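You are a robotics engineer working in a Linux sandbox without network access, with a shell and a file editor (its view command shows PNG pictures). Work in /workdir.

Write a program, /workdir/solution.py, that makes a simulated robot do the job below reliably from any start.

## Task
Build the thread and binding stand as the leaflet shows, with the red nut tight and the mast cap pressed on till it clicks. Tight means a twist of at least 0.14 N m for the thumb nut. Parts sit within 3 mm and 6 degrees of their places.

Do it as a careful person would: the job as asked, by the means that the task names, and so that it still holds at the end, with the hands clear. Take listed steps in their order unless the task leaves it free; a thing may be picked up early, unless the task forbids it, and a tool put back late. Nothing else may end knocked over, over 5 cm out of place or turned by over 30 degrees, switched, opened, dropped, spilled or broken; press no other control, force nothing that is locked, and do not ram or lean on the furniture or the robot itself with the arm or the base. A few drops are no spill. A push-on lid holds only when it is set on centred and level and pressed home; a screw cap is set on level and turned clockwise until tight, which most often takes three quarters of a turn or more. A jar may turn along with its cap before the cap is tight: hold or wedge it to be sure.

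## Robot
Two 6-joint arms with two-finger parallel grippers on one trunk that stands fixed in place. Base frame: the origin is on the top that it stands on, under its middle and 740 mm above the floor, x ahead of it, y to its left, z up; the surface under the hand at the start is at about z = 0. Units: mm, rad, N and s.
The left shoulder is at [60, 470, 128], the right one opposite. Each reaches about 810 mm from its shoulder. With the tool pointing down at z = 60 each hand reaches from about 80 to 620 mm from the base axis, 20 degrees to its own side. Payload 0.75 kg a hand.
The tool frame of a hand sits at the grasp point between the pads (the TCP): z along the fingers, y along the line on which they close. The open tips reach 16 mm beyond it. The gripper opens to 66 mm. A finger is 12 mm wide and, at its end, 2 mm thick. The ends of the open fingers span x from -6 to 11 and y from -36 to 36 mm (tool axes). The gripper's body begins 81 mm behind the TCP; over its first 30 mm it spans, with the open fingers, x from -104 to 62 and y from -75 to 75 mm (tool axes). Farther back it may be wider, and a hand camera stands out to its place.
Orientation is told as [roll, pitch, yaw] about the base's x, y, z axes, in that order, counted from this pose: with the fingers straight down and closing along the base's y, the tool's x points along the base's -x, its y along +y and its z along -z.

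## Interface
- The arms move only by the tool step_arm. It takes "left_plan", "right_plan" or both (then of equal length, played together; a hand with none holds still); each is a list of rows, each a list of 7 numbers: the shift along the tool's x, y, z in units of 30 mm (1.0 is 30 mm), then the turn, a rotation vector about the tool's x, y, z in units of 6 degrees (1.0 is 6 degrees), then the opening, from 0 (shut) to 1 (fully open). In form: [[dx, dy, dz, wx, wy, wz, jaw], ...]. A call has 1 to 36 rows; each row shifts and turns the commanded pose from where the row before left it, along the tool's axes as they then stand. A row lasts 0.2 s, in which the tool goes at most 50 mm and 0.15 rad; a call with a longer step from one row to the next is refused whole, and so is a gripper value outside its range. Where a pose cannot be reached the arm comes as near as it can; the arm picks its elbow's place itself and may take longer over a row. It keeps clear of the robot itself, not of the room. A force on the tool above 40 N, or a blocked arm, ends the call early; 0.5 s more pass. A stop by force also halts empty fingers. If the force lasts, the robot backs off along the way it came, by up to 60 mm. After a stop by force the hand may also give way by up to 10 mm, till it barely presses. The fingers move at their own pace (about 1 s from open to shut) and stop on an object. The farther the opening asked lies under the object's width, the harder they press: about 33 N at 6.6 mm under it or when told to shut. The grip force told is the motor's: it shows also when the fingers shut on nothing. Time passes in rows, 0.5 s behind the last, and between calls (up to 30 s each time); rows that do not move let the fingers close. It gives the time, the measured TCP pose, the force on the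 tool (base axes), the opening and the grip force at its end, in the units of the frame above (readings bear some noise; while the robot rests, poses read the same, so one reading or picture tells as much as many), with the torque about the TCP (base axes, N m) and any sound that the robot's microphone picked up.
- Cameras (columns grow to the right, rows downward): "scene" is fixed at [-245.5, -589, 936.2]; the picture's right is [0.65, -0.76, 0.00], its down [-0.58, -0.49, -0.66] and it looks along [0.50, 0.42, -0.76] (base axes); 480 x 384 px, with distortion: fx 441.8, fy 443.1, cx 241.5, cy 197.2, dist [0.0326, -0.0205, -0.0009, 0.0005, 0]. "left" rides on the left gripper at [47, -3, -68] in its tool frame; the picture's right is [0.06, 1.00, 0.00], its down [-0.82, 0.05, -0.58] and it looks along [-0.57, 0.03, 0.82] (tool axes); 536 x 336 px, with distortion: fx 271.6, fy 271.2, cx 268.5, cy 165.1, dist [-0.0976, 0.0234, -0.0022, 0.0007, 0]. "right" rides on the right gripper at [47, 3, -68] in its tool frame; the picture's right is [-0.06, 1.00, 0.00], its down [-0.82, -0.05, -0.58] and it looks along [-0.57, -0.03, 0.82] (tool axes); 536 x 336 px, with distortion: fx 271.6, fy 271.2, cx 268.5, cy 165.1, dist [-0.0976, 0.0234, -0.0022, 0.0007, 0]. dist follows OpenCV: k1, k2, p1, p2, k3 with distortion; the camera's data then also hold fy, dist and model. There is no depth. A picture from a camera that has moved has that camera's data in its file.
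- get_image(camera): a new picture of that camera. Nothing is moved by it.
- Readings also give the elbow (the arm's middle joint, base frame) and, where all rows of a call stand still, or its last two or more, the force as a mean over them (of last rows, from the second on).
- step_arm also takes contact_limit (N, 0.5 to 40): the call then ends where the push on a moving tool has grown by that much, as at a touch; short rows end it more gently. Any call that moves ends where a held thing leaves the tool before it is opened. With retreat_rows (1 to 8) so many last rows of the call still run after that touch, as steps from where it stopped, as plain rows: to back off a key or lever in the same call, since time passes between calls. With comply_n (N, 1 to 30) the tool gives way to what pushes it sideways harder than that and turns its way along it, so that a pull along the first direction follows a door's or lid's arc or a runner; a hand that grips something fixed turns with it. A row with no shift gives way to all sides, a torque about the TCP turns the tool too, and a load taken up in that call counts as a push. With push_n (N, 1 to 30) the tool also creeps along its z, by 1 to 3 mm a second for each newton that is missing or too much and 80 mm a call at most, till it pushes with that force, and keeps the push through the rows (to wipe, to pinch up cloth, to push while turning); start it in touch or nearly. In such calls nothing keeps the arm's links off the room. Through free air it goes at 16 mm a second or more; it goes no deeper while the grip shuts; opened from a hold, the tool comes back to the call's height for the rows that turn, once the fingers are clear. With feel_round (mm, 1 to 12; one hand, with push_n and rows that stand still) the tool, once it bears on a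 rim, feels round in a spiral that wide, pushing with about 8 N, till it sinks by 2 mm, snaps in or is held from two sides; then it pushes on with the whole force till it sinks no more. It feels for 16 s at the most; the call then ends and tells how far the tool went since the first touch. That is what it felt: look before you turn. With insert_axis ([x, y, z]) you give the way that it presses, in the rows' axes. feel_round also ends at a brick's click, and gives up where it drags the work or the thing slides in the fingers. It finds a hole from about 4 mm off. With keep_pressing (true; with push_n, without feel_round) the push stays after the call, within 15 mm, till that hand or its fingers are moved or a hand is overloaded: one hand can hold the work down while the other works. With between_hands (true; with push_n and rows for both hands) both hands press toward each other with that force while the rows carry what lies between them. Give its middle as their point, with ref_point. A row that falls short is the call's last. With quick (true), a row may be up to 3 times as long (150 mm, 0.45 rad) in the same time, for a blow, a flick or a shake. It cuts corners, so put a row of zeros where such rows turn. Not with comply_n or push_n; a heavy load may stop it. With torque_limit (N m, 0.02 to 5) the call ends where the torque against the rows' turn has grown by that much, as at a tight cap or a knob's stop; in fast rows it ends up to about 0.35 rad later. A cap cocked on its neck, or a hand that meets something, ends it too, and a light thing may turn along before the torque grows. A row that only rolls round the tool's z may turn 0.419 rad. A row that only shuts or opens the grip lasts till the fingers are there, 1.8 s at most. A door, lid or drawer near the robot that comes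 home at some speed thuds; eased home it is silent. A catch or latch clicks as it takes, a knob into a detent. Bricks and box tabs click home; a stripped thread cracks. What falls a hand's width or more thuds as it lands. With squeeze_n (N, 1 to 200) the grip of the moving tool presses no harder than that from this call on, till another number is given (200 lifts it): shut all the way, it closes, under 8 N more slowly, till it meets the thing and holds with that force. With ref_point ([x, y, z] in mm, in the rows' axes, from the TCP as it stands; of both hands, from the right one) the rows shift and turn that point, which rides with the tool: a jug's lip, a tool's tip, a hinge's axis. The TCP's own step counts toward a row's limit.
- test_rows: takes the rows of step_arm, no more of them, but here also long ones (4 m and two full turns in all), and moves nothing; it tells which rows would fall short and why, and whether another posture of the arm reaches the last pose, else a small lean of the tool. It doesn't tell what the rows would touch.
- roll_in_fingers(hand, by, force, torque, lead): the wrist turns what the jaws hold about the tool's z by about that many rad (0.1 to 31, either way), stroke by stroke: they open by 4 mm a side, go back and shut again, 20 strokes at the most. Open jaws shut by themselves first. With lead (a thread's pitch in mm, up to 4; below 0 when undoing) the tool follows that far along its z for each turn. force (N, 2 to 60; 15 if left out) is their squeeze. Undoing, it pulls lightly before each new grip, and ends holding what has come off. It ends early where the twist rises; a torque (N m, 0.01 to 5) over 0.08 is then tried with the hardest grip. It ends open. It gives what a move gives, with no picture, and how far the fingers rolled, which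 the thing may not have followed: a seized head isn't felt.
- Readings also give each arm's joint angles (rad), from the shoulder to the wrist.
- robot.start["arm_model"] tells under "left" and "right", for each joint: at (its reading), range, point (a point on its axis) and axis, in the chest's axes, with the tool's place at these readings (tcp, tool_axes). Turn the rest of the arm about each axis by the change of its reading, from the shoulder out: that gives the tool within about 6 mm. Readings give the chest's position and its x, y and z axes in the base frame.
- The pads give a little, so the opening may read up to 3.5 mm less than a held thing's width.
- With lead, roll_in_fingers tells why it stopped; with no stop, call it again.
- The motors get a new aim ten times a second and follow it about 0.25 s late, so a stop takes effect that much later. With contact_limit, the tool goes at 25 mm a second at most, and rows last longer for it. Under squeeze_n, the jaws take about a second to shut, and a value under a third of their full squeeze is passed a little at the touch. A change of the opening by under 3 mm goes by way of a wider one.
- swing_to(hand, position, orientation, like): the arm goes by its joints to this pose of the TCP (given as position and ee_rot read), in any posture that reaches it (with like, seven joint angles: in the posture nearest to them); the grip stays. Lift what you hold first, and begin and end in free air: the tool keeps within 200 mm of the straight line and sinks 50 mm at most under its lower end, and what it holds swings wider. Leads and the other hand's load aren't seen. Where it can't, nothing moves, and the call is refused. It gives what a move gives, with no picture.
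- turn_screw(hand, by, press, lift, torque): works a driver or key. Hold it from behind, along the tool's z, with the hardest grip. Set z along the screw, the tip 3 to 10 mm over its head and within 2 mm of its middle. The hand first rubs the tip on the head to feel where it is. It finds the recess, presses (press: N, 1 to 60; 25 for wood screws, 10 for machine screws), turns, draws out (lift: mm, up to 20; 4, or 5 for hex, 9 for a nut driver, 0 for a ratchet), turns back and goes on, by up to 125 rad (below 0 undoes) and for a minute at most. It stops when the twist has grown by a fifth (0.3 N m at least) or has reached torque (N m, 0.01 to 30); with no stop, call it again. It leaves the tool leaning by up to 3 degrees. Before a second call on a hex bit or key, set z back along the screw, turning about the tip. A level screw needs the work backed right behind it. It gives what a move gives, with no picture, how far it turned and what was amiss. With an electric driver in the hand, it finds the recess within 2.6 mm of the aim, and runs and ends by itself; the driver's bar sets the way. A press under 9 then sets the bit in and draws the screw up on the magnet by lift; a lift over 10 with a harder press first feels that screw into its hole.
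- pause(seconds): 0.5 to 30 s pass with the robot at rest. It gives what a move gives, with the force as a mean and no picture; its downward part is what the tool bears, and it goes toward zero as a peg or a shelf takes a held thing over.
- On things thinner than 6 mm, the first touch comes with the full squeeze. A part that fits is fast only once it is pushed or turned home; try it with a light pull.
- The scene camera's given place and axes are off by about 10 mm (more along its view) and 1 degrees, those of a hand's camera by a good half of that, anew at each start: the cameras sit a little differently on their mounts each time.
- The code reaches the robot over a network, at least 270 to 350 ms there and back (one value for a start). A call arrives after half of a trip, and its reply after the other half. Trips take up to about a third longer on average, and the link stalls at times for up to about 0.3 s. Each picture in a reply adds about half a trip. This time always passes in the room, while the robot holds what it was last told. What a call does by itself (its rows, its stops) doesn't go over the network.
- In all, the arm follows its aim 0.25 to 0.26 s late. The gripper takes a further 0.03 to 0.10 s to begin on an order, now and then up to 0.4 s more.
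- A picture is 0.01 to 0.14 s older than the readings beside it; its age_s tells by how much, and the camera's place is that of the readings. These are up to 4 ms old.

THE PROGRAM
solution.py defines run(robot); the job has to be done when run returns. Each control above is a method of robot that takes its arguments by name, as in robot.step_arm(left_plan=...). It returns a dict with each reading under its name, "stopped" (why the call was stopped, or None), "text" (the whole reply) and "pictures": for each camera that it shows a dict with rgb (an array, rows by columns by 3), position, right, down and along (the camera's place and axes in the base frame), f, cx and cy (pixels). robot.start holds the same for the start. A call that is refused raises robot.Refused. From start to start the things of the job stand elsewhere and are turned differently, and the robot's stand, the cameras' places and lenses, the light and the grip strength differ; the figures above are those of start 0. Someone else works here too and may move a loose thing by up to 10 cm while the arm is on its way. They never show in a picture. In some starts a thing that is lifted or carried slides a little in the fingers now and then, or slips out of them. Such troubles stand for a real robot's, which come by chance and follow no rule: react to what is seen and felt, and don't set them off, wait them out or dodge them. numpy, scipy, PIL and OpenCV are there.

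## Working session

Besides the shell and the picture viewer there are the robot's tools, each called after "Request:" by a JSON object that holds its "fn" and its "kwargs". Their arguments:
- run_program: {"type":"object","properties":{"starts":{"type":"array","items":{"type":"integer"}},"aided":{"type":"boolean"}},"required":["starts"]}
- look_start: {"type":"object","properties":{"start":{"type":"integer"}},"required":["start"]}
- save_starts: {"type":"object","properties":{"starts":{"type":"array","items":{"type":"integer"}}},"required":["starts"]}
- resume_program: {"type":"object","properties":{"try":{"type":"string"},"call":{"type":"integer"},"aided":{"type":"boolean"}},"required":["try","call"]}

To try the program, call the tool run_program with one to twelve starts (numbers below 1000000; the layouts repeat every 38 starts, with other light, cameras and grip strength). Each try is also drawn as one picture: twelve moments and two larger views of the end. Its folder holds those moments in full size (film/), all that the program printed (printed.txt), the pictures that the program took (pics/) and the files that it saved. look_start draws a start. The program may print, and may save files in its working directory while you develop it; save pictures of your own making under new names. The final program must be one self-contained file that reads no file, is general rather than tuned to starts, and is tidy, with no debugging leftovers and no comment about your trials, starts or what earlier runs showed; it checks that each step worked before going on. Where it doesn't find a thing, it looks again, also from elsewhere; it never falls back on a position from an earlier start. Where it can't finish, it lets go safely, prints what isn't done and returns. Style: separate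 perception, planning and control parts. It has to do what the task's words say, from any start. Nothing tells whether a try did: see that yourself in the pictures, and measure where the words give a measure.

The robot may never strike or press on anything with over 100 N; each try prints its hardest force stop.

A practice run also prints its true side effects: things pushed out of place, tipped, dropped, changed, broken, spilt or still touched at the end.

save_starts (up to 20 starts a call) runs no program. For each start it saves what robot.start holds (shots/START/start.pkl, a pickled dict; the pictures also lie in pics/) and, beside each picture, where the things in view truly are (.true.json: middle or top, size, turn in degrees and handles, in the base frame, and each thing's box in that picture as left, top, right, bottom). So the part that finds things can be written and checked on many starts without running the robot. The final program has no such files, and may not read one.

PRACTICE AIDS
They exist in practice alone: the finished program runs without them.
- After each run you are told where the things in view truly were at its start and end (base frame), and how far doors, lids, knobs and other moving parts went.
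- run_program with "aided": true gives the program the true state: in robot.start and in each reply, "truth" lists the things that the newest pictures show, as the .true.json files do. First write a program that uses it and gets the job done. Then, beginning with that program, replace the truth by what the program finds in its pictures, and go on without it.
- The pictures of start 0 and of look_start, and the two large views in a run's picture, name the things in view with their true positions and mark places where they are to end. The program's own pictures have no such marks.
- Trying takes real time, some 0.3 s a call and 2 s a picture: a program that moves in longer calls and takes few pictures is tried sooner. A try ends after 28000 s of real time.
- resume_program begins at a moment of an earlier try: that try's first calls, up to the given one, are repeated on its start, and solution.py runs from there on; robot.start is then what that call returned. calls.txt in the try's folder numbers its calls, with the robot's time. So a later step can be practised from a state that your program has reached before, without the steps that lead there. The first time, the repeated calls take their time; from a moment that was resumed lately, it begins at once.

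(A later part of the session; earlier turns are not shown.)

Request:
{"fn": "run_program", "kwargs": {"starts": [50,51,52,53,54,55,56,57,58,59,60,61]}}

```text
start 50: the program ran to its end; ended at 1646 s after 789 calls; force stops 0; side effects: none; picture: runs/027_start50/film.png
truly, at the start (base frame, mm): spool pin middle [457.0, 90.0, 56.0], turned -92.0 degrees; cone plate middle [327.0, 336.0, 8.0], turned 8.0 degrees; foam ring middle [220.0, 51.0, 5.0], turned -101.0 degrees; cone holder middle [219.0, -124.0, 21.0], turned -164.0 degrees; blue thread cone middle [273.0, 210.0, 60.0], turned -164.0 degrees; spool pin middle [456.0, 42.0, 56.0], turned -92.0 degrees; cone plate middle [541.0, 247.0, 8.0], turned -140.0 degrees; foam ring middle [513.0, -202.0, 5.0], turned -173.0 degrees; cone holder middle [97.0, -104.0, 21.0], turned -142.0 degrees; yellow thread cone middle [448.0, 433.0, 60.0], turned 79.0 degrees; felt brake ring middle [475.0, -481.0, 4.0], turned 150.0 degrees; reel disc middle [304.0, -335.0, 8.0], turned -89.0 degrees; reel disc middle [481.0, -346.0, 8.0], turned -96.0 degrees; small binding roll middle [367.0, -505.0, 11.0], turned 98.0 degrees; square mast middle [459.0, 138.0, 129.0], turned -92.0 degrees; guide arm middle [459.0, -77.0, 6.0], turned -87.0 degrees
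truly, at the end (base frame, mm): cone plate middle [340.0, 97.0, 40.0], turned -6.0 degrees; foam ring middle [340.0, 98.0, 40.0], turned -116.0 degrees; blue thread cone middle [341.0, 98.0, 105.0], turned -179.0 degrees; cone plate middle [340.0, -26.0, 40.0], turned -170.0 degrees; foam ring middle [339.0, -26.0, 40.0], turned -142.0 degrees; yellow thread cone middle [338.0, -27.0, 105.0], turned 19.0 degrees; reel disc middle [340.0, -170.0, 65.0], turned -75.0 degrees; reel disc middle [340.0, -170.0, 40.0], turned -65.0 degrees; brass collar middle [340.0, -170.0, 78.0], turned 154.0 degrees; square mast middle [340.0, 35.0, 138.0], turned -180.0 degrees; guide arm middle [340.0, 35.0, 246.0], turned -90.0 degrees; thumb nut middle [340.0, -170.0, 93.0], turned 43.0 degrees; mast cap middle [340.0, 35.0, 261.0], turned 12.0 degrees
all done

start 51: the program ran to its end; ended at 1887 s after 943 calls; force stops 0; side effects: none; picture: runs/027_start51/film.png
truly, at the start (base frame, mm): spool pin middle [487.0, 261.0, 56.0], turned -78.0 degrees; cone plate middle [644.0, 464.0, 8.0], turned 108.0 degrees; foam ring middle [123.0, 221.0, 5.0], turned -150.0 degrees; cone holder middle [492.0, -72.0, 21.0], turned 18.0 degrees; blue thread cone middle [247.0, 528.0, 60.0], turned 39.0 degrees; spool pin middle [497.0, 214.0, 56.0], turned -78.0 degrees; cone plate middle [410.0, 421.0, 8.0], turned -83.0 degrees; foam ring middle [218.0, 163.0, 5.0], turned 18.0 degrees; cone holder middle [148.0, -77.0, 21.0], turned 83.0 degrees; yellow thread cone middle [227.0, 382.0, 60.0], turned -3.0 degrees; felt brake ring middle [416.0, -351.0, 4.0], turned 112.0 degrees; reel disc middle [172.0, -263.0, 8.0], turned -69.0 degrees; reel disc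 middle [454.0, -187.0, 8.0], turned 93.0 degrees; small binding roll middle [514.0, -410.0, 11.0], turned -178.0 degrees; brass collar middle [497.0, 139.0, 6.0], turned 47.0 degrees; square mast middle [478.0, 308.0, 129.0], turned -78.0 degrees
truly, at the end (base frame, mm): cone plate middle [340.0, 123.0, 40.0], turned 64.0 degrees; blue thread cone middle [339.0, 246.0, 105.0], turned -21.0 degrees; cone plate middle [340.0, 247.0, 40.0], turned -127.0 degrees; yellow thread cone middle [340.0, 123.0, 105.0], turned -17.0 degrees; reel disc middle [340.0, -21.0, 65.0], turned 171.0 degrees; reel disc middle [340.0, -20.0, 40.0], turned 124.0 degrees; square mast middle [340.0, 185.0, 138.0], turned -90.0 degrees; guide arm middle [340.0, 185.0, 246.0], turned -90.0 degrees; thumb nut middle [340.0, -20.0, 93.0], turned -44.0 degrees; mast cap middle [340.0, 185.0, 261.0], turned -86.0 degrees; pin block middle [487.0, 261.0, 19.0], turned -78.0 degrees; stand foot middle [340.0, 102.0, 49.0], turned -90.0 degrees
all done

start 52: the program ran to its end; ended at 1780 s after 854 calls; force stops 0; side effects: none; picture: runs/027_start52/film.png
truly, at the start (base frame, mm): spool pin middle [497.0, 155.0, 56.0], turned -112.0 degrees; cone plate middle [395.0, 350.0, 8.0], turned -155.0 degrees; foam ring middle [224.0, 61.0, 5.0], turned 21.0 degrees; cone holder middle [205.0, -34.0, 21.0], turned -162.0 degrees; blue thread cone middle [248.0, 279.0, 60.0], turned 134.0 degrees; spool pin middle [479.0, 110.0, 56.0], turned -112.0 degrees; cone plate middle [659.0, 309.0, 8.0], turned -17.0 degrees; foam ring middle [149.0, -143.0, 5.0], turned -175.0 degrees; cone holder middle [161.0, -289.0, 21.0], turned 138.0 degrees; yellow thread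 cone middle [367.0, 483.0, 60.0], turned -144.0 degrees; felt brake ring middle [433.0, -495.0, 4.0], turned 102.0 degrees; reel disc middle [348.0, -277.0, 8.0], turned -88.0 degrees; reel disc middle [495.0, -295.0, 8.0], turned -90.0 degrees; small binding roll middle [243.0, -482.0, 11.0], turned -56.0 degrees; brass collar middle [381.0, -433.0, 6.0], turned -167.0 degrees; square mast middle [515.0, 200.0, 129.0], turned -112.0 degrees
truly, at the end (base frame, mm): cone plate middle [340.0, 147.0, 40.0], turned 175.0 degrees; foam ring middle [340.0, 147.0, 40.0], turned 21.0 degrees; blue thread cone middle [340.0, 146.0, 105.0], turned 134.0 degrees; cone plate middle [340.0, 23.0, 40.0], turned -64.0 degrees; yellow thread cone middle [339.0, 23.0, 105.0], turned 155.0 degrees; reel disc middle [340.0, -120.0, 40.0], turned -74.0 degrees; reel disc middle [340.0, -120.0, 65.0], turned -61.0 degrees; brass collar middle [340.0, -120.0, 78.0], turned -123.0 degrees; square mast middle [340.0, 85.0, 138.0], turned -179.0 degrees; guide arm middle [340.0, 85.0, 246.0], turned -91.0 degrees; thumb nut middle [340.0, -120.0, 93.0], turned 51.0 degrees; mast cap middle [340.0, 85.0, 261.0], turned 41.0 degrees
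all done

start 53: the program ran to its end; ended at 1913 s after 926 calls; force stops 0; side effects: none; picture: runs/027_start53/film.png
truly, at the start (base frame, mm): spool pin middle [412.0, 41.0, 56.0], turned -92.0 degrees; cone plate middle [73.0, 309.0, 8.0], turned -30.0 degrees; foam ring middle [177.0, 161.0, 5.0], turned 68.0 degrees; cone holder middle [123.0, -352.0, 21.0], turned 89.0 degrees; blue thread cone middle [303.0, 258.0, 60.0], turned -13.0 degrees; spool pin middle [410.0, -7.0, 56.0], turned -92.0 degrees; cone plate middle [521.0, 222.0, 8.0], turned -68.0 degrees; foam ring middle [151.0, -194.0, 5.0], turned 22.0 degrees; cone holder middle [154.0, -98.0, 21.0], turned 109.0 degrees; yellow thread cone middle [408.0, 396.0, 60.0], turned 172.0 degrees; felt brake ring middle [426.0, -443.0, 4.0], turned 161.0 degrees; reel disc middle [255.0, -372.0, 8.0], turned -73.0 degrees; reel disc middle [439.0, -306.0, 8.0], turned -85.0 degrees; small binding roll middle [302.0, -536.0, 11.0], turned 26.0 degrees; brass collar middle [496.0, 99.0, 6.0], turned -66.0 degrees; square mast middle [414.0, 89.0, 129.0], turned -92.0 degrees
truly, at the end (base frame, mm): cone plate middle [290.0, -27.0, 40.0], turned 136.0 degrees; blue thread cone middle [290.0, 99.0, 105.0], turned -27.0 degrees; cone plate middle [290.0, 97.0, 40.0], turned -97.0 degrees; foam ring middle [289.0, -27.0, 40.0], turned 8.0 degrees; yellow thread cone middle [290.0, -26.0, 105.0], turned 127.0 degrees; reel disc middle [290.0, -170.0, 65.0], turned -58.0 degrees; reel disc middle [290.0, -170.0, 40.0], turned -69.0 degrees; brass collar middle [291.0, -170.0, 78.0], turned -25.0 degrees; square mast middle [290.0, 35.0, 138.0], turned -90.0 degrees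; guide arm middle [290.0, 35.0, 246.0], turned -90.0 degrees; thumb nut middle [290.0, -170.0, 93.0], turned 75.0 degrees; mast cap middle [290.0, 35.0, 261.0], turned 71.0 degrees
all done

start 54: the program ran to its end; ended at 1655 s after 824 calls; force stops 0; side effects: none; picture: runs/027_start54/film.png
truly, at the start (base frame, mm): spool pin middle [479.0, 93.0, 56.0], turned -104.0 degrees; cone plate middle [110.0, 289.0, 8.0], turned 169.0 degrees; foam ring middle [84.0, 107.0, 5.0], turned -176.0 degrees; cone holder middle [399.0, -210.0, 21.0], turned -133.0 degrees; blue thread cone middle [340.0, 361.0, 60.0], turned -140.0 degrees; spool pin middle [467.0, 46.0, 56.0], turned -104.0 degrees; cone plate middle [361.0, 238.0, 8.0], turned -90.0 degrees; foam ring middle [177.0, -3.0, 5.0], turned -71.0 degrees; cone holder middle [166.0, -297.0, 21.0], turned -138.0 degrees; yellow thread cone middle [471.0, 442.0, 60.0], turned -152.0 degrees; felt brake ring middle [411.0, -470.0, 4.0], turned 61.0 degrees; reel disc middle [299.0, -339.0, 8.0], turned -90.0 degrees; reel disc middle [451.0, -345.0, 8.0], turned -87.0 degrees; small binding roll middle [268.0, -570.0, 11.0], turned -133.0 degrees; brass collar middle [454.0, -29.0, 6.0], turned 129.0 degrees; square mast middle [490.0, 139.0, 129.0], turned -104.0 degrees
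truly, at the end (base frame, mm): cone plate middle [290.0, -27.0, 40.0], turned 138.0 degrees; blue thread cone middle [289.0, 98.0, 105.0], turned 175.0 degrees; cone plate middle [290.0, 97.0, 40.0], turned -104.0 degrees; yellow thread cone middle [289.0, -27.0, 105.0], turned 148.0 degrees; reel disc middle [290.0, -170.0, 65.0], turned -57.0 degrees; reel disc middle [290.0, -170.0, 40.0], turned -21.0 degrees; brass collar middle [290.0, -170.0, 78.0], turned 165.0 degrees; square mast middle [290.0, 35.0, 138.0], turned -180.0 degrees; guide arm middle [290.0, 35.0, 246.0], turned -91.0 degrees; thumb nut middle [290.0, -170.0, 93.0], turned -49.0 degrees; mast cap middle [290.0, 35.0, 261.0], turned -91.0 degrees
all done

start 55: the program ran to its end; ended at 1740 s after 817 calls; force stops 0; side effects: none; picture: runs/027_start55/film.png
truly, at the start (base frame, mm): spool pin middle [480.0, 162.0, 56.0], turned -90.0 degrees; cone plate middle [73.0, 138.0, 8.0], turned -27.0 degrees; foam ring middle [214.0, 186.0, 5.0], turned -43.0 degrees; cone holder middle [232.0, 5.0, 21.0], turned 134.0 degrees; blue thread cone middle [617.0, 174.0, 60.0], turned -180.0 degrees; spool pin middle [480.0, 114.0, 56.0], turned -90.0 degrees; cone plate middle [536.0, 358.0, 8.0], turned 172.0 degrees; foam ring middle [433.0, 321.0, 5.0], turned -82.0 degrees; cone holder middle [180.0, -263.0, 21.0], turned 65.0 degrees; yellow thread cone middle [349.0, 288.0, 60.0], turned 2.0 degrees; reel disc middle [224.0, -414.0, 8.0], turned -64.0 degrees; reel disc middle [503.0, -278.0, 8.0], turned -95.0 degrees; small binding roll middle [410.0, -551.0, 11.0], turned 133.0 degrees; brass collar middle [239.0, -92.0, 6.0], turned 60.0 degrees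; square mast middle [480.0, 210.0, 129.0], turned -90.0 degrees; guide arm middle [496.0, 2.0, 6.0], turned -108.0 degrees
truly, at the end (base frame, mm): cone plate middle [339.0, 147.0, 40.0], turned 22.0 degrees; blue thread cone middle [339.0, 149.0, 105.0], turned 122.0 degrees; cone plate middle [340.0, 23.0, 40.0], turned 129.0 degrees; foam ring middle [341.0, 24.0, 40.0], turned -111.0 degrees; yellow thread cone middle [339.0, 24.0, 105.0], turned -26.0 degrees; reel disc middle [340.0, -120.0, 65.0], turned -31.0 degrees; reel disc middle [340.0, -120.0, 40.0], turned -79.0 degrees; small binding roll middle [341.0, -121.0, 46.0], turned -161.0 degrees; brass collar middle [340.0, -120.0, 78.0], turned -46.0 degrees; square mast middle [340.0, 85.0, 138.0], turned -180.0 degrees; guide arm middle [340.0, 85.0, 246.0], turned -90.0 degrees; thumb nut middle [340.0, -120.0, 93.0], turned -124.0 degrees; mast cap middle [340.0, 85.0, 261.0], turned -110.0 degrees; pin block middle [480.0, 162.0, 19.0], turned -90.0 degrees
all done

start 56: the program ran to its end; ended at 1643 s after 758 calls; force stops 0; side effects: stand mast is still touched; picture: runs/027_start56/film.png
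truly, at the start (base frame, mm): spool pin middle [490.0, 39.0, 56.0], turned -102.0 degrees; cone plate middle [316.0, 241.0, 8.0], turned -57.0 degrees; foam ring middle [157.0, 7.0, 5.0], turned -75.0 degrees; cone holder middle [228.0, -181.0, 21.0], turned -169.0 degrees; blue thread cone middle [179.0, 315.0, 60.0], turned -97.0 degrees; spool pin middle [480.0, -8.0, 56.0], turned -102.0 degrees; cone plate middle [499.0, 222.0, 8.0], turned -105.0 degrees; foam ring middle [149.0, 112.0, 5.0], turned -61.0 degrees; cone holder middle [137.0, -184.0, 21.0], turned -156.0 degrees; yellow thread cone middle [374.0, 363.0, 60.0], turned -13.0 degrees; felt brake ring middle [491.0, -565.0, 4.0], turned -88.0 degrees; reel disc middle [347.0, -384.0, 8.0], turned -93.0 degrees; reel disc middle [498.0, -397.0, 8.0], turned -86.0 degrees; small binding roll middle [247.0, -548.0, 11.0], turned 105.0 degrees; square mast middle [500.0, 86.0, 129.0], turned -102.0 degrees; guide arm middle [448.0, -218.0, 6.0], turned 98.0 degrees
truly, at the end (base frame, mm): cone plate middle [340.0, 47.0, 40.0], turned -73.0 degrees; foam ring middle [340.0, -77.0, 40.0], turned -91.0 degrees; blue thread cone middle [341.0, 47.0, 105.0], turned -112.0 degrees; cone plate middle [340.0, -77.0, 40.0], turned -135.0 degrees; foam ring middle [340.0, 48.0, 40.0], turned -47.0 degrees; yellow thread cone middle [342.0, -77.0, 105.0], turned -58.0 degrees; reel disc middle [340.0, -220.0, 65.0], turned -63.0 degrees; reel disc middle [341.0, -220.0, 40.0], turned -60.0 degrees; square mast middle [502.0, 84.0, 175.0], turned -101.0 degrees; guide arm middle [448.0, -218.0, 6.0], turned 98.0 degrees; thumb nut middle [340.0, -220.0, 93.0], turned -112.0 degrees; mast cap middle [188.0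, -123.0, 8.0], turned 114.0 degrees; pin block middle [491.0, 39.0, 19.0], turned -102.0 degrees; stand foot middle [340.0, -97.0, 49.0], turned -90.0 degrees; leaflet middle [682.0, -184.0, 133.0], turned -91.0 degrees
crash NoWay('the left hand finds no free way')

start 57: the program ran to its end; ended at 1734 s after 818 calls; force stops 0; side effects: none; picture: runs/027_start57/film.png
truly, at the start (base frame, mm): spool pin middle [478.0, 71.0, 56.0], turned -87.0 degrees; cone plate middle [240.0, 231.0, 8.0], turned -45.0 degrees; foam ring middle [209.0, 94.0, 5.0], turned -93.0 degrees; cone holder middle [180.0, -217.0, 21.0], turned -98.0 degrees; blue thread cone middle [307.0, 461.0, 60.0], turned -109.0 degrees; spool pin middle [480.0, 23.0, 56.0], turned -87.0 degrees; cone plate middle [598.0, 287.0, 8.0], turned -62.0 degrees; foam ring middle [158.0, -54.0, 5.0], turned -167.0 degrees; cone holder middle [267.0, -448.0, 21.0], turned -93.0 degrees; yellow thread cone middle [407.0, 310.0, 60.0], turned -144.0 degrees; felt brake ring middle [235.0, -272.0, 4.0], turned 80.0 degrees; reel disc middle [340.0, -342.0, 8.0], turned 0.0 degrees; reel disc middle [495.0, -345.0, 8.0], turned -90.0 degrees; small binding roll middle [449.0, -552.0, 11.0], turned -159.0 degrees; brass collar middle [164.0, -379.0, 6.0], turned 7.0 degrees; square mast middle [475.0, 119.0, 129.0], turned -87.0 degrees
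truly, at the end (base frame, mm): cone plate middle [340.0, 97.0, 40.0], turned -45.0 degrees; foam ring middle [339.0, 98.0, 40.0], turned -78.0 degrees; blue thread cone middle [340.0, 97.0, 105.0], turned -155.0 degrees; cone plate middle [340.0, -27.0, 40.0], turned -105.0 degrees; foam ring middle [339.0, -28.0, 40.0], turned 163.0 degrees; yellow thread cone middle [338.0, -25.0, 105.0], turned -173.0 degrees; reel disc middle [340.0, -170.0, 65.0], turned 14.0 degrees; reel disc middle [340.0, -170.0, 40.0], turned -60.0 degrees; small binding roll middle [340.0, -171.0, 46.0], turned -98.0 degrees; brass collar middle [340.0, -170.0, 78.0], turned 7.0 degrees; square mast middle [340.0, 35.0, 138.0], turned 180.0 degrees; guide arm middle [340.0, 35.0, 246.0], turned 90.0 degrees; thumb nut middle [340.0, -170.0, 93.0], turned -162.0 degrees; mast cap middle [340.0, 35.0, 261.0], turned -42.0 degrees
all done

start 58: the program ran to its end; ended at 1707 s after 836 calls; force stops 0; side effects: none; picture: runs/027_start58/film.png
truly, at the start (base frame, mm): spool pin middle [471.0, 53.0, 56.0], turned -80.0 degrees; cone plate middle [171.0, 217.0, 8.0], turned -5.0 degrees; foam ring middle [269.0, 163.0, 5.0], turned 98.0 degrees; cone holder middle [208.0, -197.0, 21.0], turned 150.0 degrees; blue thread cone middle [166.0, 360.0, 60.0], turned 27.0 degrees; spool pin middle [479.0, 6.0, 56.0], turned -80.0 degrees; cone plate middle [425.0, 262.0, 8.0], turned -156.0 degrees; foam ring middle [197.0, -69.0, 5.0], turned -86.0 degrees; cone holder middle [119.0, -60.0, 21.0], turned 133.0 degrees; yellow thread cone middle [565.0, 278.0, 60.0], turned -135.0 degrees; felt brake ring middle [223.0, -447.0, 4.0], turned -158.0 degrees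; reel disc middle [362.0, -381.0, 8.0], turned -95.0 degrees; reel disc middle [548.0, -518.0, 8.0], turned 146.0 degrees; small binding roll middle [269.0, -552.0, 11.0], turned 10.0 degrees; brass collar middle [529.0, -356.0, 6.0], turned -69.0 degrees; square mast middle [462.0, 100.0, 129.0], turned -80.0 degrees
truly, at the end (base frame, mm): cone plate middle [340.0, -77.0, 40.0], turned 102.0 degrees; foam ring middle [340.0, 48.0, 40.0], turned 144.0 degrees; blue thread cone middle [340.0, 47.0, 105.0], turned 12.0 degrees; cone plate middle [340.0, 47.0, 40.0], turned 174.0 degrees; foam ring middle [339.0, -77.0, 40.0], turned -25.0 degrees; yellow thread cone middle [342.0, -77.0, 105.0], turned -179.0 degrees; reel disc middle [340.0, -220.0, 40.0], turned -63.0 degrees; reel disc middle [340.0, -220.0, 65.0], turned -168.0 degrees; brass collar middle [340.0, -220.0, 78.0], turned -67.0 degrees; square mast middle [340.0, -15.0, 138.0], turned -90.0 degrees; guide arm middle [340.0, -15.0, 246.0], turned -90.0 degrees; thumb nut middle [340.0, -220.0, 93.0], turned 111.0 degrees; mast cap middle [340.0, -15.0, 261.0], turned 42.0 degrees; stand foot middle [340.0, -97.0, 49.0], turned -90.0 degrees
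all done

start 59: the program ran to its end; ended at 1656 s after 766 calls; force stops 0; side effects: none; picture: runs/027_start59/film.png
truly, at the start (base frame, mm): spool pin middle [486.0, 159.0, 56.0], turned -74.0 degrees; cone plate middle [339.0, 316.0, 8.0], turned -84.0 degrees; foam ring middle [134.0, 324.0, 5.0], turned 8.0 degrees; cone holder middle [155.0, -217.0, 21.0], turned 130.0 degrees; blue thread cone middle [203.0, 418.0, 60.0], turned -161.0 degrees; spool pin middle [500.0, 113.0, 56.0], turned -74.0 degrees; cone plate middle [611.0, 245.0, 8.0], turned -152.0 degrees; foam ring middle [195.0, 101.0, 5.0], turned 4.0 degrees; cone holder middle [120.0, -74.0, 21.0], turned 27.0 degrees; yellow thread cone middle [449.0, 437.0, 60.0], turned -43.0 degrees; felt brake ring middle [401.0, -502.0, 4.0], turned -97.0 degrees; reel disc middle [296.0, -317.0, 8.0], turned -86.0 degrees; reel disc middle [473.0, -317.0, 8.0], turned -109.0 degrees; small binding roll middle [113.0, -344.0, 11.0], turned 0.0 degrees; brass collar middle [432.0, 33.0, 6.0], turned 80.0 degrees; square mast middle [472.0, 205.0, 129.0], turned -74.0 degrees
truly, at the end (base frame, mm): cone plate middle [340.0, 146.0, 40.0], turned -99.0 degrees; foam ring middle [339.0, 23.0, 40.0], turned 38.0 degrees; blue thread cone middle [339.0, 146.0, 105.0], turned 169.0 degrees; cone plate middle [340.0, 23.0, 40.0], turned 179.0 degrees; foam ring middle [340.0, 147.0, 40.0], turned 33.0 degrees; yellow thread cone middle [341.0, 24.0, 105.0], turned -104.0 degrees; reel disc middle [340.0, -120.0, 65.0], turned -71.0 degrees; reel disc middle [340.0, -120.0, 40.0], turned -79.0 degrees; brass collar middle [340.0, -120.0, 78.0], turned 111.0 degrees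; square mast middle [340.0, 85.0, 138.0], turned -90.0 degrees; guide arm middle [341.0, 85.0, 246.0], turned -91.0 degrees; thumb nut middle [340.0, -120.0, 93.0], turned 120.0 degrees; mast cap middle [340.0, 85.0, 261.0], turned 67.0 degrees; pin block middle [486.0, 159.0, 19.0], turned -74.0 degrees
all done

start 60: the program ran to its end; ended at 1761 s after 811 calls; force stops 0; side effects: none; picture: runs/027_start60/film.png
truly, at the start (base frame, mm): spool pin middle [498.0, 50.0, 56.0], turned -74.0 degrees; cone plate middle [136.0, 2.0, 8.0], turned 102.0 degrees; foam ring middle [94.0, 199.0, 5.0], turned 137.0 degrees; cone holder middle [532.0, -80.0, 21.0], turned -55.0 degrees; blue thread cone middle [328.0, 347.0, 60.0], turned 53.0 degrees; spool pin middle [511.0, 4.0, 56.0], turned -74.0 degrees; cone plate middle [493.0, 229.0, 8.0], turned -118.0 degrees; foam ring middle [194.0, -147.0, 5.0], turned -145.0 degrees; cone holder middle [197.0, -287.0, 21.0], turned -33.0 degrees; yellow thread cone middle [495.0, 393.0, 60.0], turned -173.0 degrees; felt brake ring middle [611.0, -609.0, 4.0], turned 84.0 degrees; reel disc middle [336.0, -427.0, 8.0], turned 100.0 degrees; reel disc middle [503.0, -391.0, 8.0], turned -88.0 degrees; small binding roll middle [411.0, -599.0, 11.0], turned -164.0 degrees; brass collar middle [524.0, -273.0, 6.0], turned 160.0 degrees; square mast middle [484.0, 96.0, 129.0], turned -74.0 degrees
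truly, at the end (base frame, mm): cone plate middle [341.0, -76.0, 40.0], turned 86.0 degrees; foam ring middle [340.0, 48.0, 40.0], turned 164.0 degrees; blue thread cone middle [339.0, 46.0, 105.0], turned 21.0 degrees; cone plate middle [340.0, 47.0, 40.0], turned -152.0 degrees; foam ring middle [341.0, -76.0, 40.0], turned -147.0 degrees; yellow thread cone middle [342.0, -76.0, 105.0], turned 141.0 degrees; reel disc middle [340.0, -220.0, 65.0], turned 129.0 degrees; reel disc middle [340.0, -220.0, 40.0], turned -59.0 degrees; brass collar middle [340.0, -220.0, 78.0], turned 175.0 degrees; square mast middle [340.0, -15.0, 138.0], turned -89.0 degrees; guide arm middle [340.0, -15.0, 246.0], turned -89.0 degrees; thumb nut middle [340.0, -220.0, 93.0], turned -82.0 degrees; mast cap middle [340.0, -15.0, 261.0], turned 120.0 degrees; stand foot middle [340.0, -97.0, 49.0], turned -90.0 degrees
all done

start 61: the program ran to its end; ended at 1778 s after 855 calls; force stops 0; side effects: none; picture: runs/027_start61/film.png
truly, at the start (base frame, mm): spool pin middle [504.0, 108.0, 56.0], turned -97.0 degrees; cone plate middle [435.0, 259.0, 8.0], turned 120.0 degrees; foam ring middle [220.0, 61.0, 5.0], turned -110.0 degrees; cone holder middle [220.0, -75.0, 21.0], turned 145.0 degrees; blue thread cone middle [615.0, 181.0, 60.0], turned -131.0 degrees; spool pin middle [498.0, 60.0, 56.0], turned -97.0 degrees; cone plate middle [593.0, 348.0, 8.0], turned 51.0 degrees; foam ring middle [157.0, -269.0, 5.0], turned 4.0 degrees; cone holder middle [111.0, -141.0, 21.0], turned -5.0 degrees; yellow thread cone middle [315.0, 444.0, 60.0], turned 123.0 degrees; felt brake ring middle [486.0, -440.0, 4.0], turned -8.0 degrees; reel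 disc middle [287.0, -354.0, 8.0], turned -82.0 degrees; reel disc middle [493.0, -316.0, 8.0], turned -94.0 degrees; small binding roll middle [390.0, -509.0, 11.0], turned -171.0 degrees; brass collar middle [507.0, -61.0, 6.0], turned 4.0 degrees; square mast middle [509.0, 155.0, 129.0], turned -97.0 degrees
truly, at the end (base frame, mm): cone plate middle [340.0, 97.0, 40.0], turned 90.0 degrees; blue thread cone middle [340.0, 97.0, 105.0], turned -117.0 degrees; cone plate middle [340.0, -27.0, 40.0], turned 3.0 degrees; foam ring middle [339.0, -28.0, 40.0], turned 62.0 degrees; yellow thread cone middle [338.0, -27.0, 105.0], turned 60.0 degrees; reel disc middle [340.0, -170.0, 65.0], turned -68.0 degrees; reel disc middle [340.0, -170.0, 40.0], turned -64.0 degrees; small binding roll middle [340.0, -171.0, 46.0], turned -110.0 degrees; brass collar middle [340.0, -169.0, 78.0], turned 10.0 degrees; square mast middle [340.0, 35.0, 138.0], turned -180.0 degrees; guide arm middle [340.0, 36.0, 246.0], turned -90.0 degrees; thumb nut middle [340.0, -170.0, 93.0], turned -125.0 degrees; mast cap middle [340.0, 35.0, 261.0], turned -96.0 degrees
all done
```

```bash
cd /workdir && grep -nE "=====|SETBACK|CRASH|stray" runs/027_start56/trace.txt | cut -c1-200 | tail -12; tail -60 runs/027_start56/trace.txt | cut -c1-260
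```

```text
695:674 ===== 15 nut
738:740 ===== 16 mast
748:750 SETBACK the left hand finds no free way
749:751 SETBACK the left hand finds no free way
750:752 SETBACK the left hand finds no free way
751:753 SETBACK the left hand finds no free way
752:754 SETBACK the left hand finds no free way
753:755 SETBACK the left hand finds no free way
754:756 SETBACK the left hand finds no free way
755:757 SETBACK the left hand finds no free way
756:758 CRASH Traceback (most recent call last):
758:    note('=====',i,STEPS[i].kind); job.carry_out(STEPS[i]); job.done=i+1; checkpoint(job,str(job.done))
698    look left 6 failed [] [] nut [-1.56  0.09 20.68] [ 5.75 -0.19]
698 down nut [ 1.05  2.22 94.26] [-1.97 -2.8 ] 11.0
699    move left 24 err [-0.3   0.1   0.39] F [5.7, -1.0, 4.9] 65.8
701 stroke -0.06 2.587 93.729 [ -1.07  -0.47 113.92] 30.6
705 stroke -2.598 2.592 92.697 [ -0.68   0.76 111.46] 30.2
709 stroke -2.599 2.59 91.664 [ -0.88   0.75 110.58] 29.9
713 stroke -2.601 2.588 90.632 [ -0.71   0.15 109.78] 30.0
717 stroke -2.603 2.59 89.599 [ -0.71   0.05 109.48] 29.9
721 stroke -2.595 2.592 88.567 [ -0.71   0.45 108.99] 30.0
725 stroke -2.598 2.588 87.535 [ -0.72   0.34 108.88] 30.1
729   TEXT stopped in row 12 (right hand): the torque grew by the amount asked; the commanded pose is now the measured one 
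734 proof [0.0, 0.05, 0.27, 0.24, 0.33, 0.25]
734 stroke -2.6 1.022 86.815 [ -9.9    3.9  109.04] 26.7
738    move right 7 err [-0.76 -0.41 -0.69] F [0.6, 1.2, -5.5] 41.6
739    move left 31 err [ 5.2   3.4  -2.42] F [-1.3, 4.3, 1.7] 65.8
740    look left 6 failed [] []
740 placed nut 1 True [ 0.01 -0.11 85.35] [ 0.28 -0.09]
740 CHECKPOINT 16 cpu 269.868
740 ===== 16 mast
740 carry left -2.106 [498.89  85.65   6.  ] 187.923 29.845 False
741    move right 10 err [ 1.27  0.06 -1.38] F [0.6, 0.7, -4.9] 41.6
743    move left 16 err [1.14 2.79 8.86] F [2.2, -1.3, -2.5] 27.9
744    look left 1 failed [] []
745    move left 5 err [-0.61 -1.08 -6.62] F [-3.8, 2.9, -1.3] 27.9
746    look left 1 failed [] []
747    move left 4 err [ 0.3  -0.22 -0.01] F [-0.4, 0.5, 2.6] 27.9
749    move left 8 err [ 1.26  1.24 -2.52] F [-11.3, 11.6, -7.7] 11.3
750    look left 1 failed [] [] mast [ 91.83  -0.64 163.97] [-28.51   0.17]
750 SETBACK the left hand finds no free way
751 SETBACK the left hand finds no free way
752 SETBACK the left hand finds no free way
753 SETBACK the left hand finds no free way
754 SETBACK the left hand finds no free way
755 SETBACK the left hand finds no free way
756 SETBACK the left hand finds no free way
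757 SETBACK the left hand finds no free way
758 CRASH Traceback (most recent call last):
  File "solution.py", line 2769, in run
    note('=====',i,STEPS[i].kind); job.carry_out(STEPS[i]); job.done=i+1; checkpoint(job,str(job.done))
                                   ~~~~~~~~~~~~~^^^^^^^^^^
  File "solution.py", line 2672, in carry_out
    raise trouble
  File "solution.py", line 2666, in carry_out
    return self.mount(step)
           ~~~~~~~~~~^^^^^^
  File "solution.py", line 2633, in mount
    SKILLS.get(step.kind, Fitting)(hand, watcher, seat).carry_out()
    ~~~~~~~~~~~~~~~~~~~~~~~~~~~~~~~~~~~~~~~~~~~~~~~~~~~~~~~~~~~~~^^
  File "solution.py", line 2442, in carry_out
    self.line_up()
    ~~~~~~~~~~~~^^
  File "solution.py", line 2341, in line_up
    tool = bring_over(self.hand, self.seat.at(self.step.seat), self.seat.drop)
  File "solution.py", line 2240, in bring_over
    hand.travel(shifted(tool, drop * UP))
    ~~~~~~~~~~~^^^^^^^^^^^^^^^^^^^^^^^^^^
  File "solution.py", line 2024, in travel
    raise NoWay(f"the {self.side} hand finds no free way")
sol.NoWay: the left hand finds no free way
```

```bash
cd /workdir && for s in 50 51 52 53 54 55 56 57 58 59 60 61; do echo "--- $s"; grep -nE "SETBACK|CRASH|stray" runs/027_start$s/trace.txt | cut -c1-220; done
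```

```text
--- 50
--- 51
865:841 SETBACK the mast does not slip on
--- 52
434:435 SETBACK the yellow cone is not home
--- 53
176:198 stray plate [297.1   97.32  33.5 ] (True, array([ 76.5 , 310.27,   7.55]), array([-0.01,  0.01,  1.  ]))
--- 54
493:485 SETBACK the disc is not where it was
--- 55
79:108 SETBACK the plate is not where it was
--- 56
466:466 SETBACK the yellow cone is not home
748:750 SETBACK the left hand finds no free way
749:751 SETBACK the left hand finds no free way
750:752 SETBACK the left hand finds no free way
751:753 SETBACK the left hand finds no free way
752:754 SETBACK the left hand finds no free way
753:755 SETBACK the left hand finds no free way
754:756 SETBACK the left hand finds no free way
755:757 SETBACK the left hand finds no free way
756:758 CRASH Traceback (most recent call last):
--- 57
--- 58
466:462 SETBACK the felt is not where it was
--- 59
--- 60
117:141 SETBACK the plate is not where it was
--- 61
```

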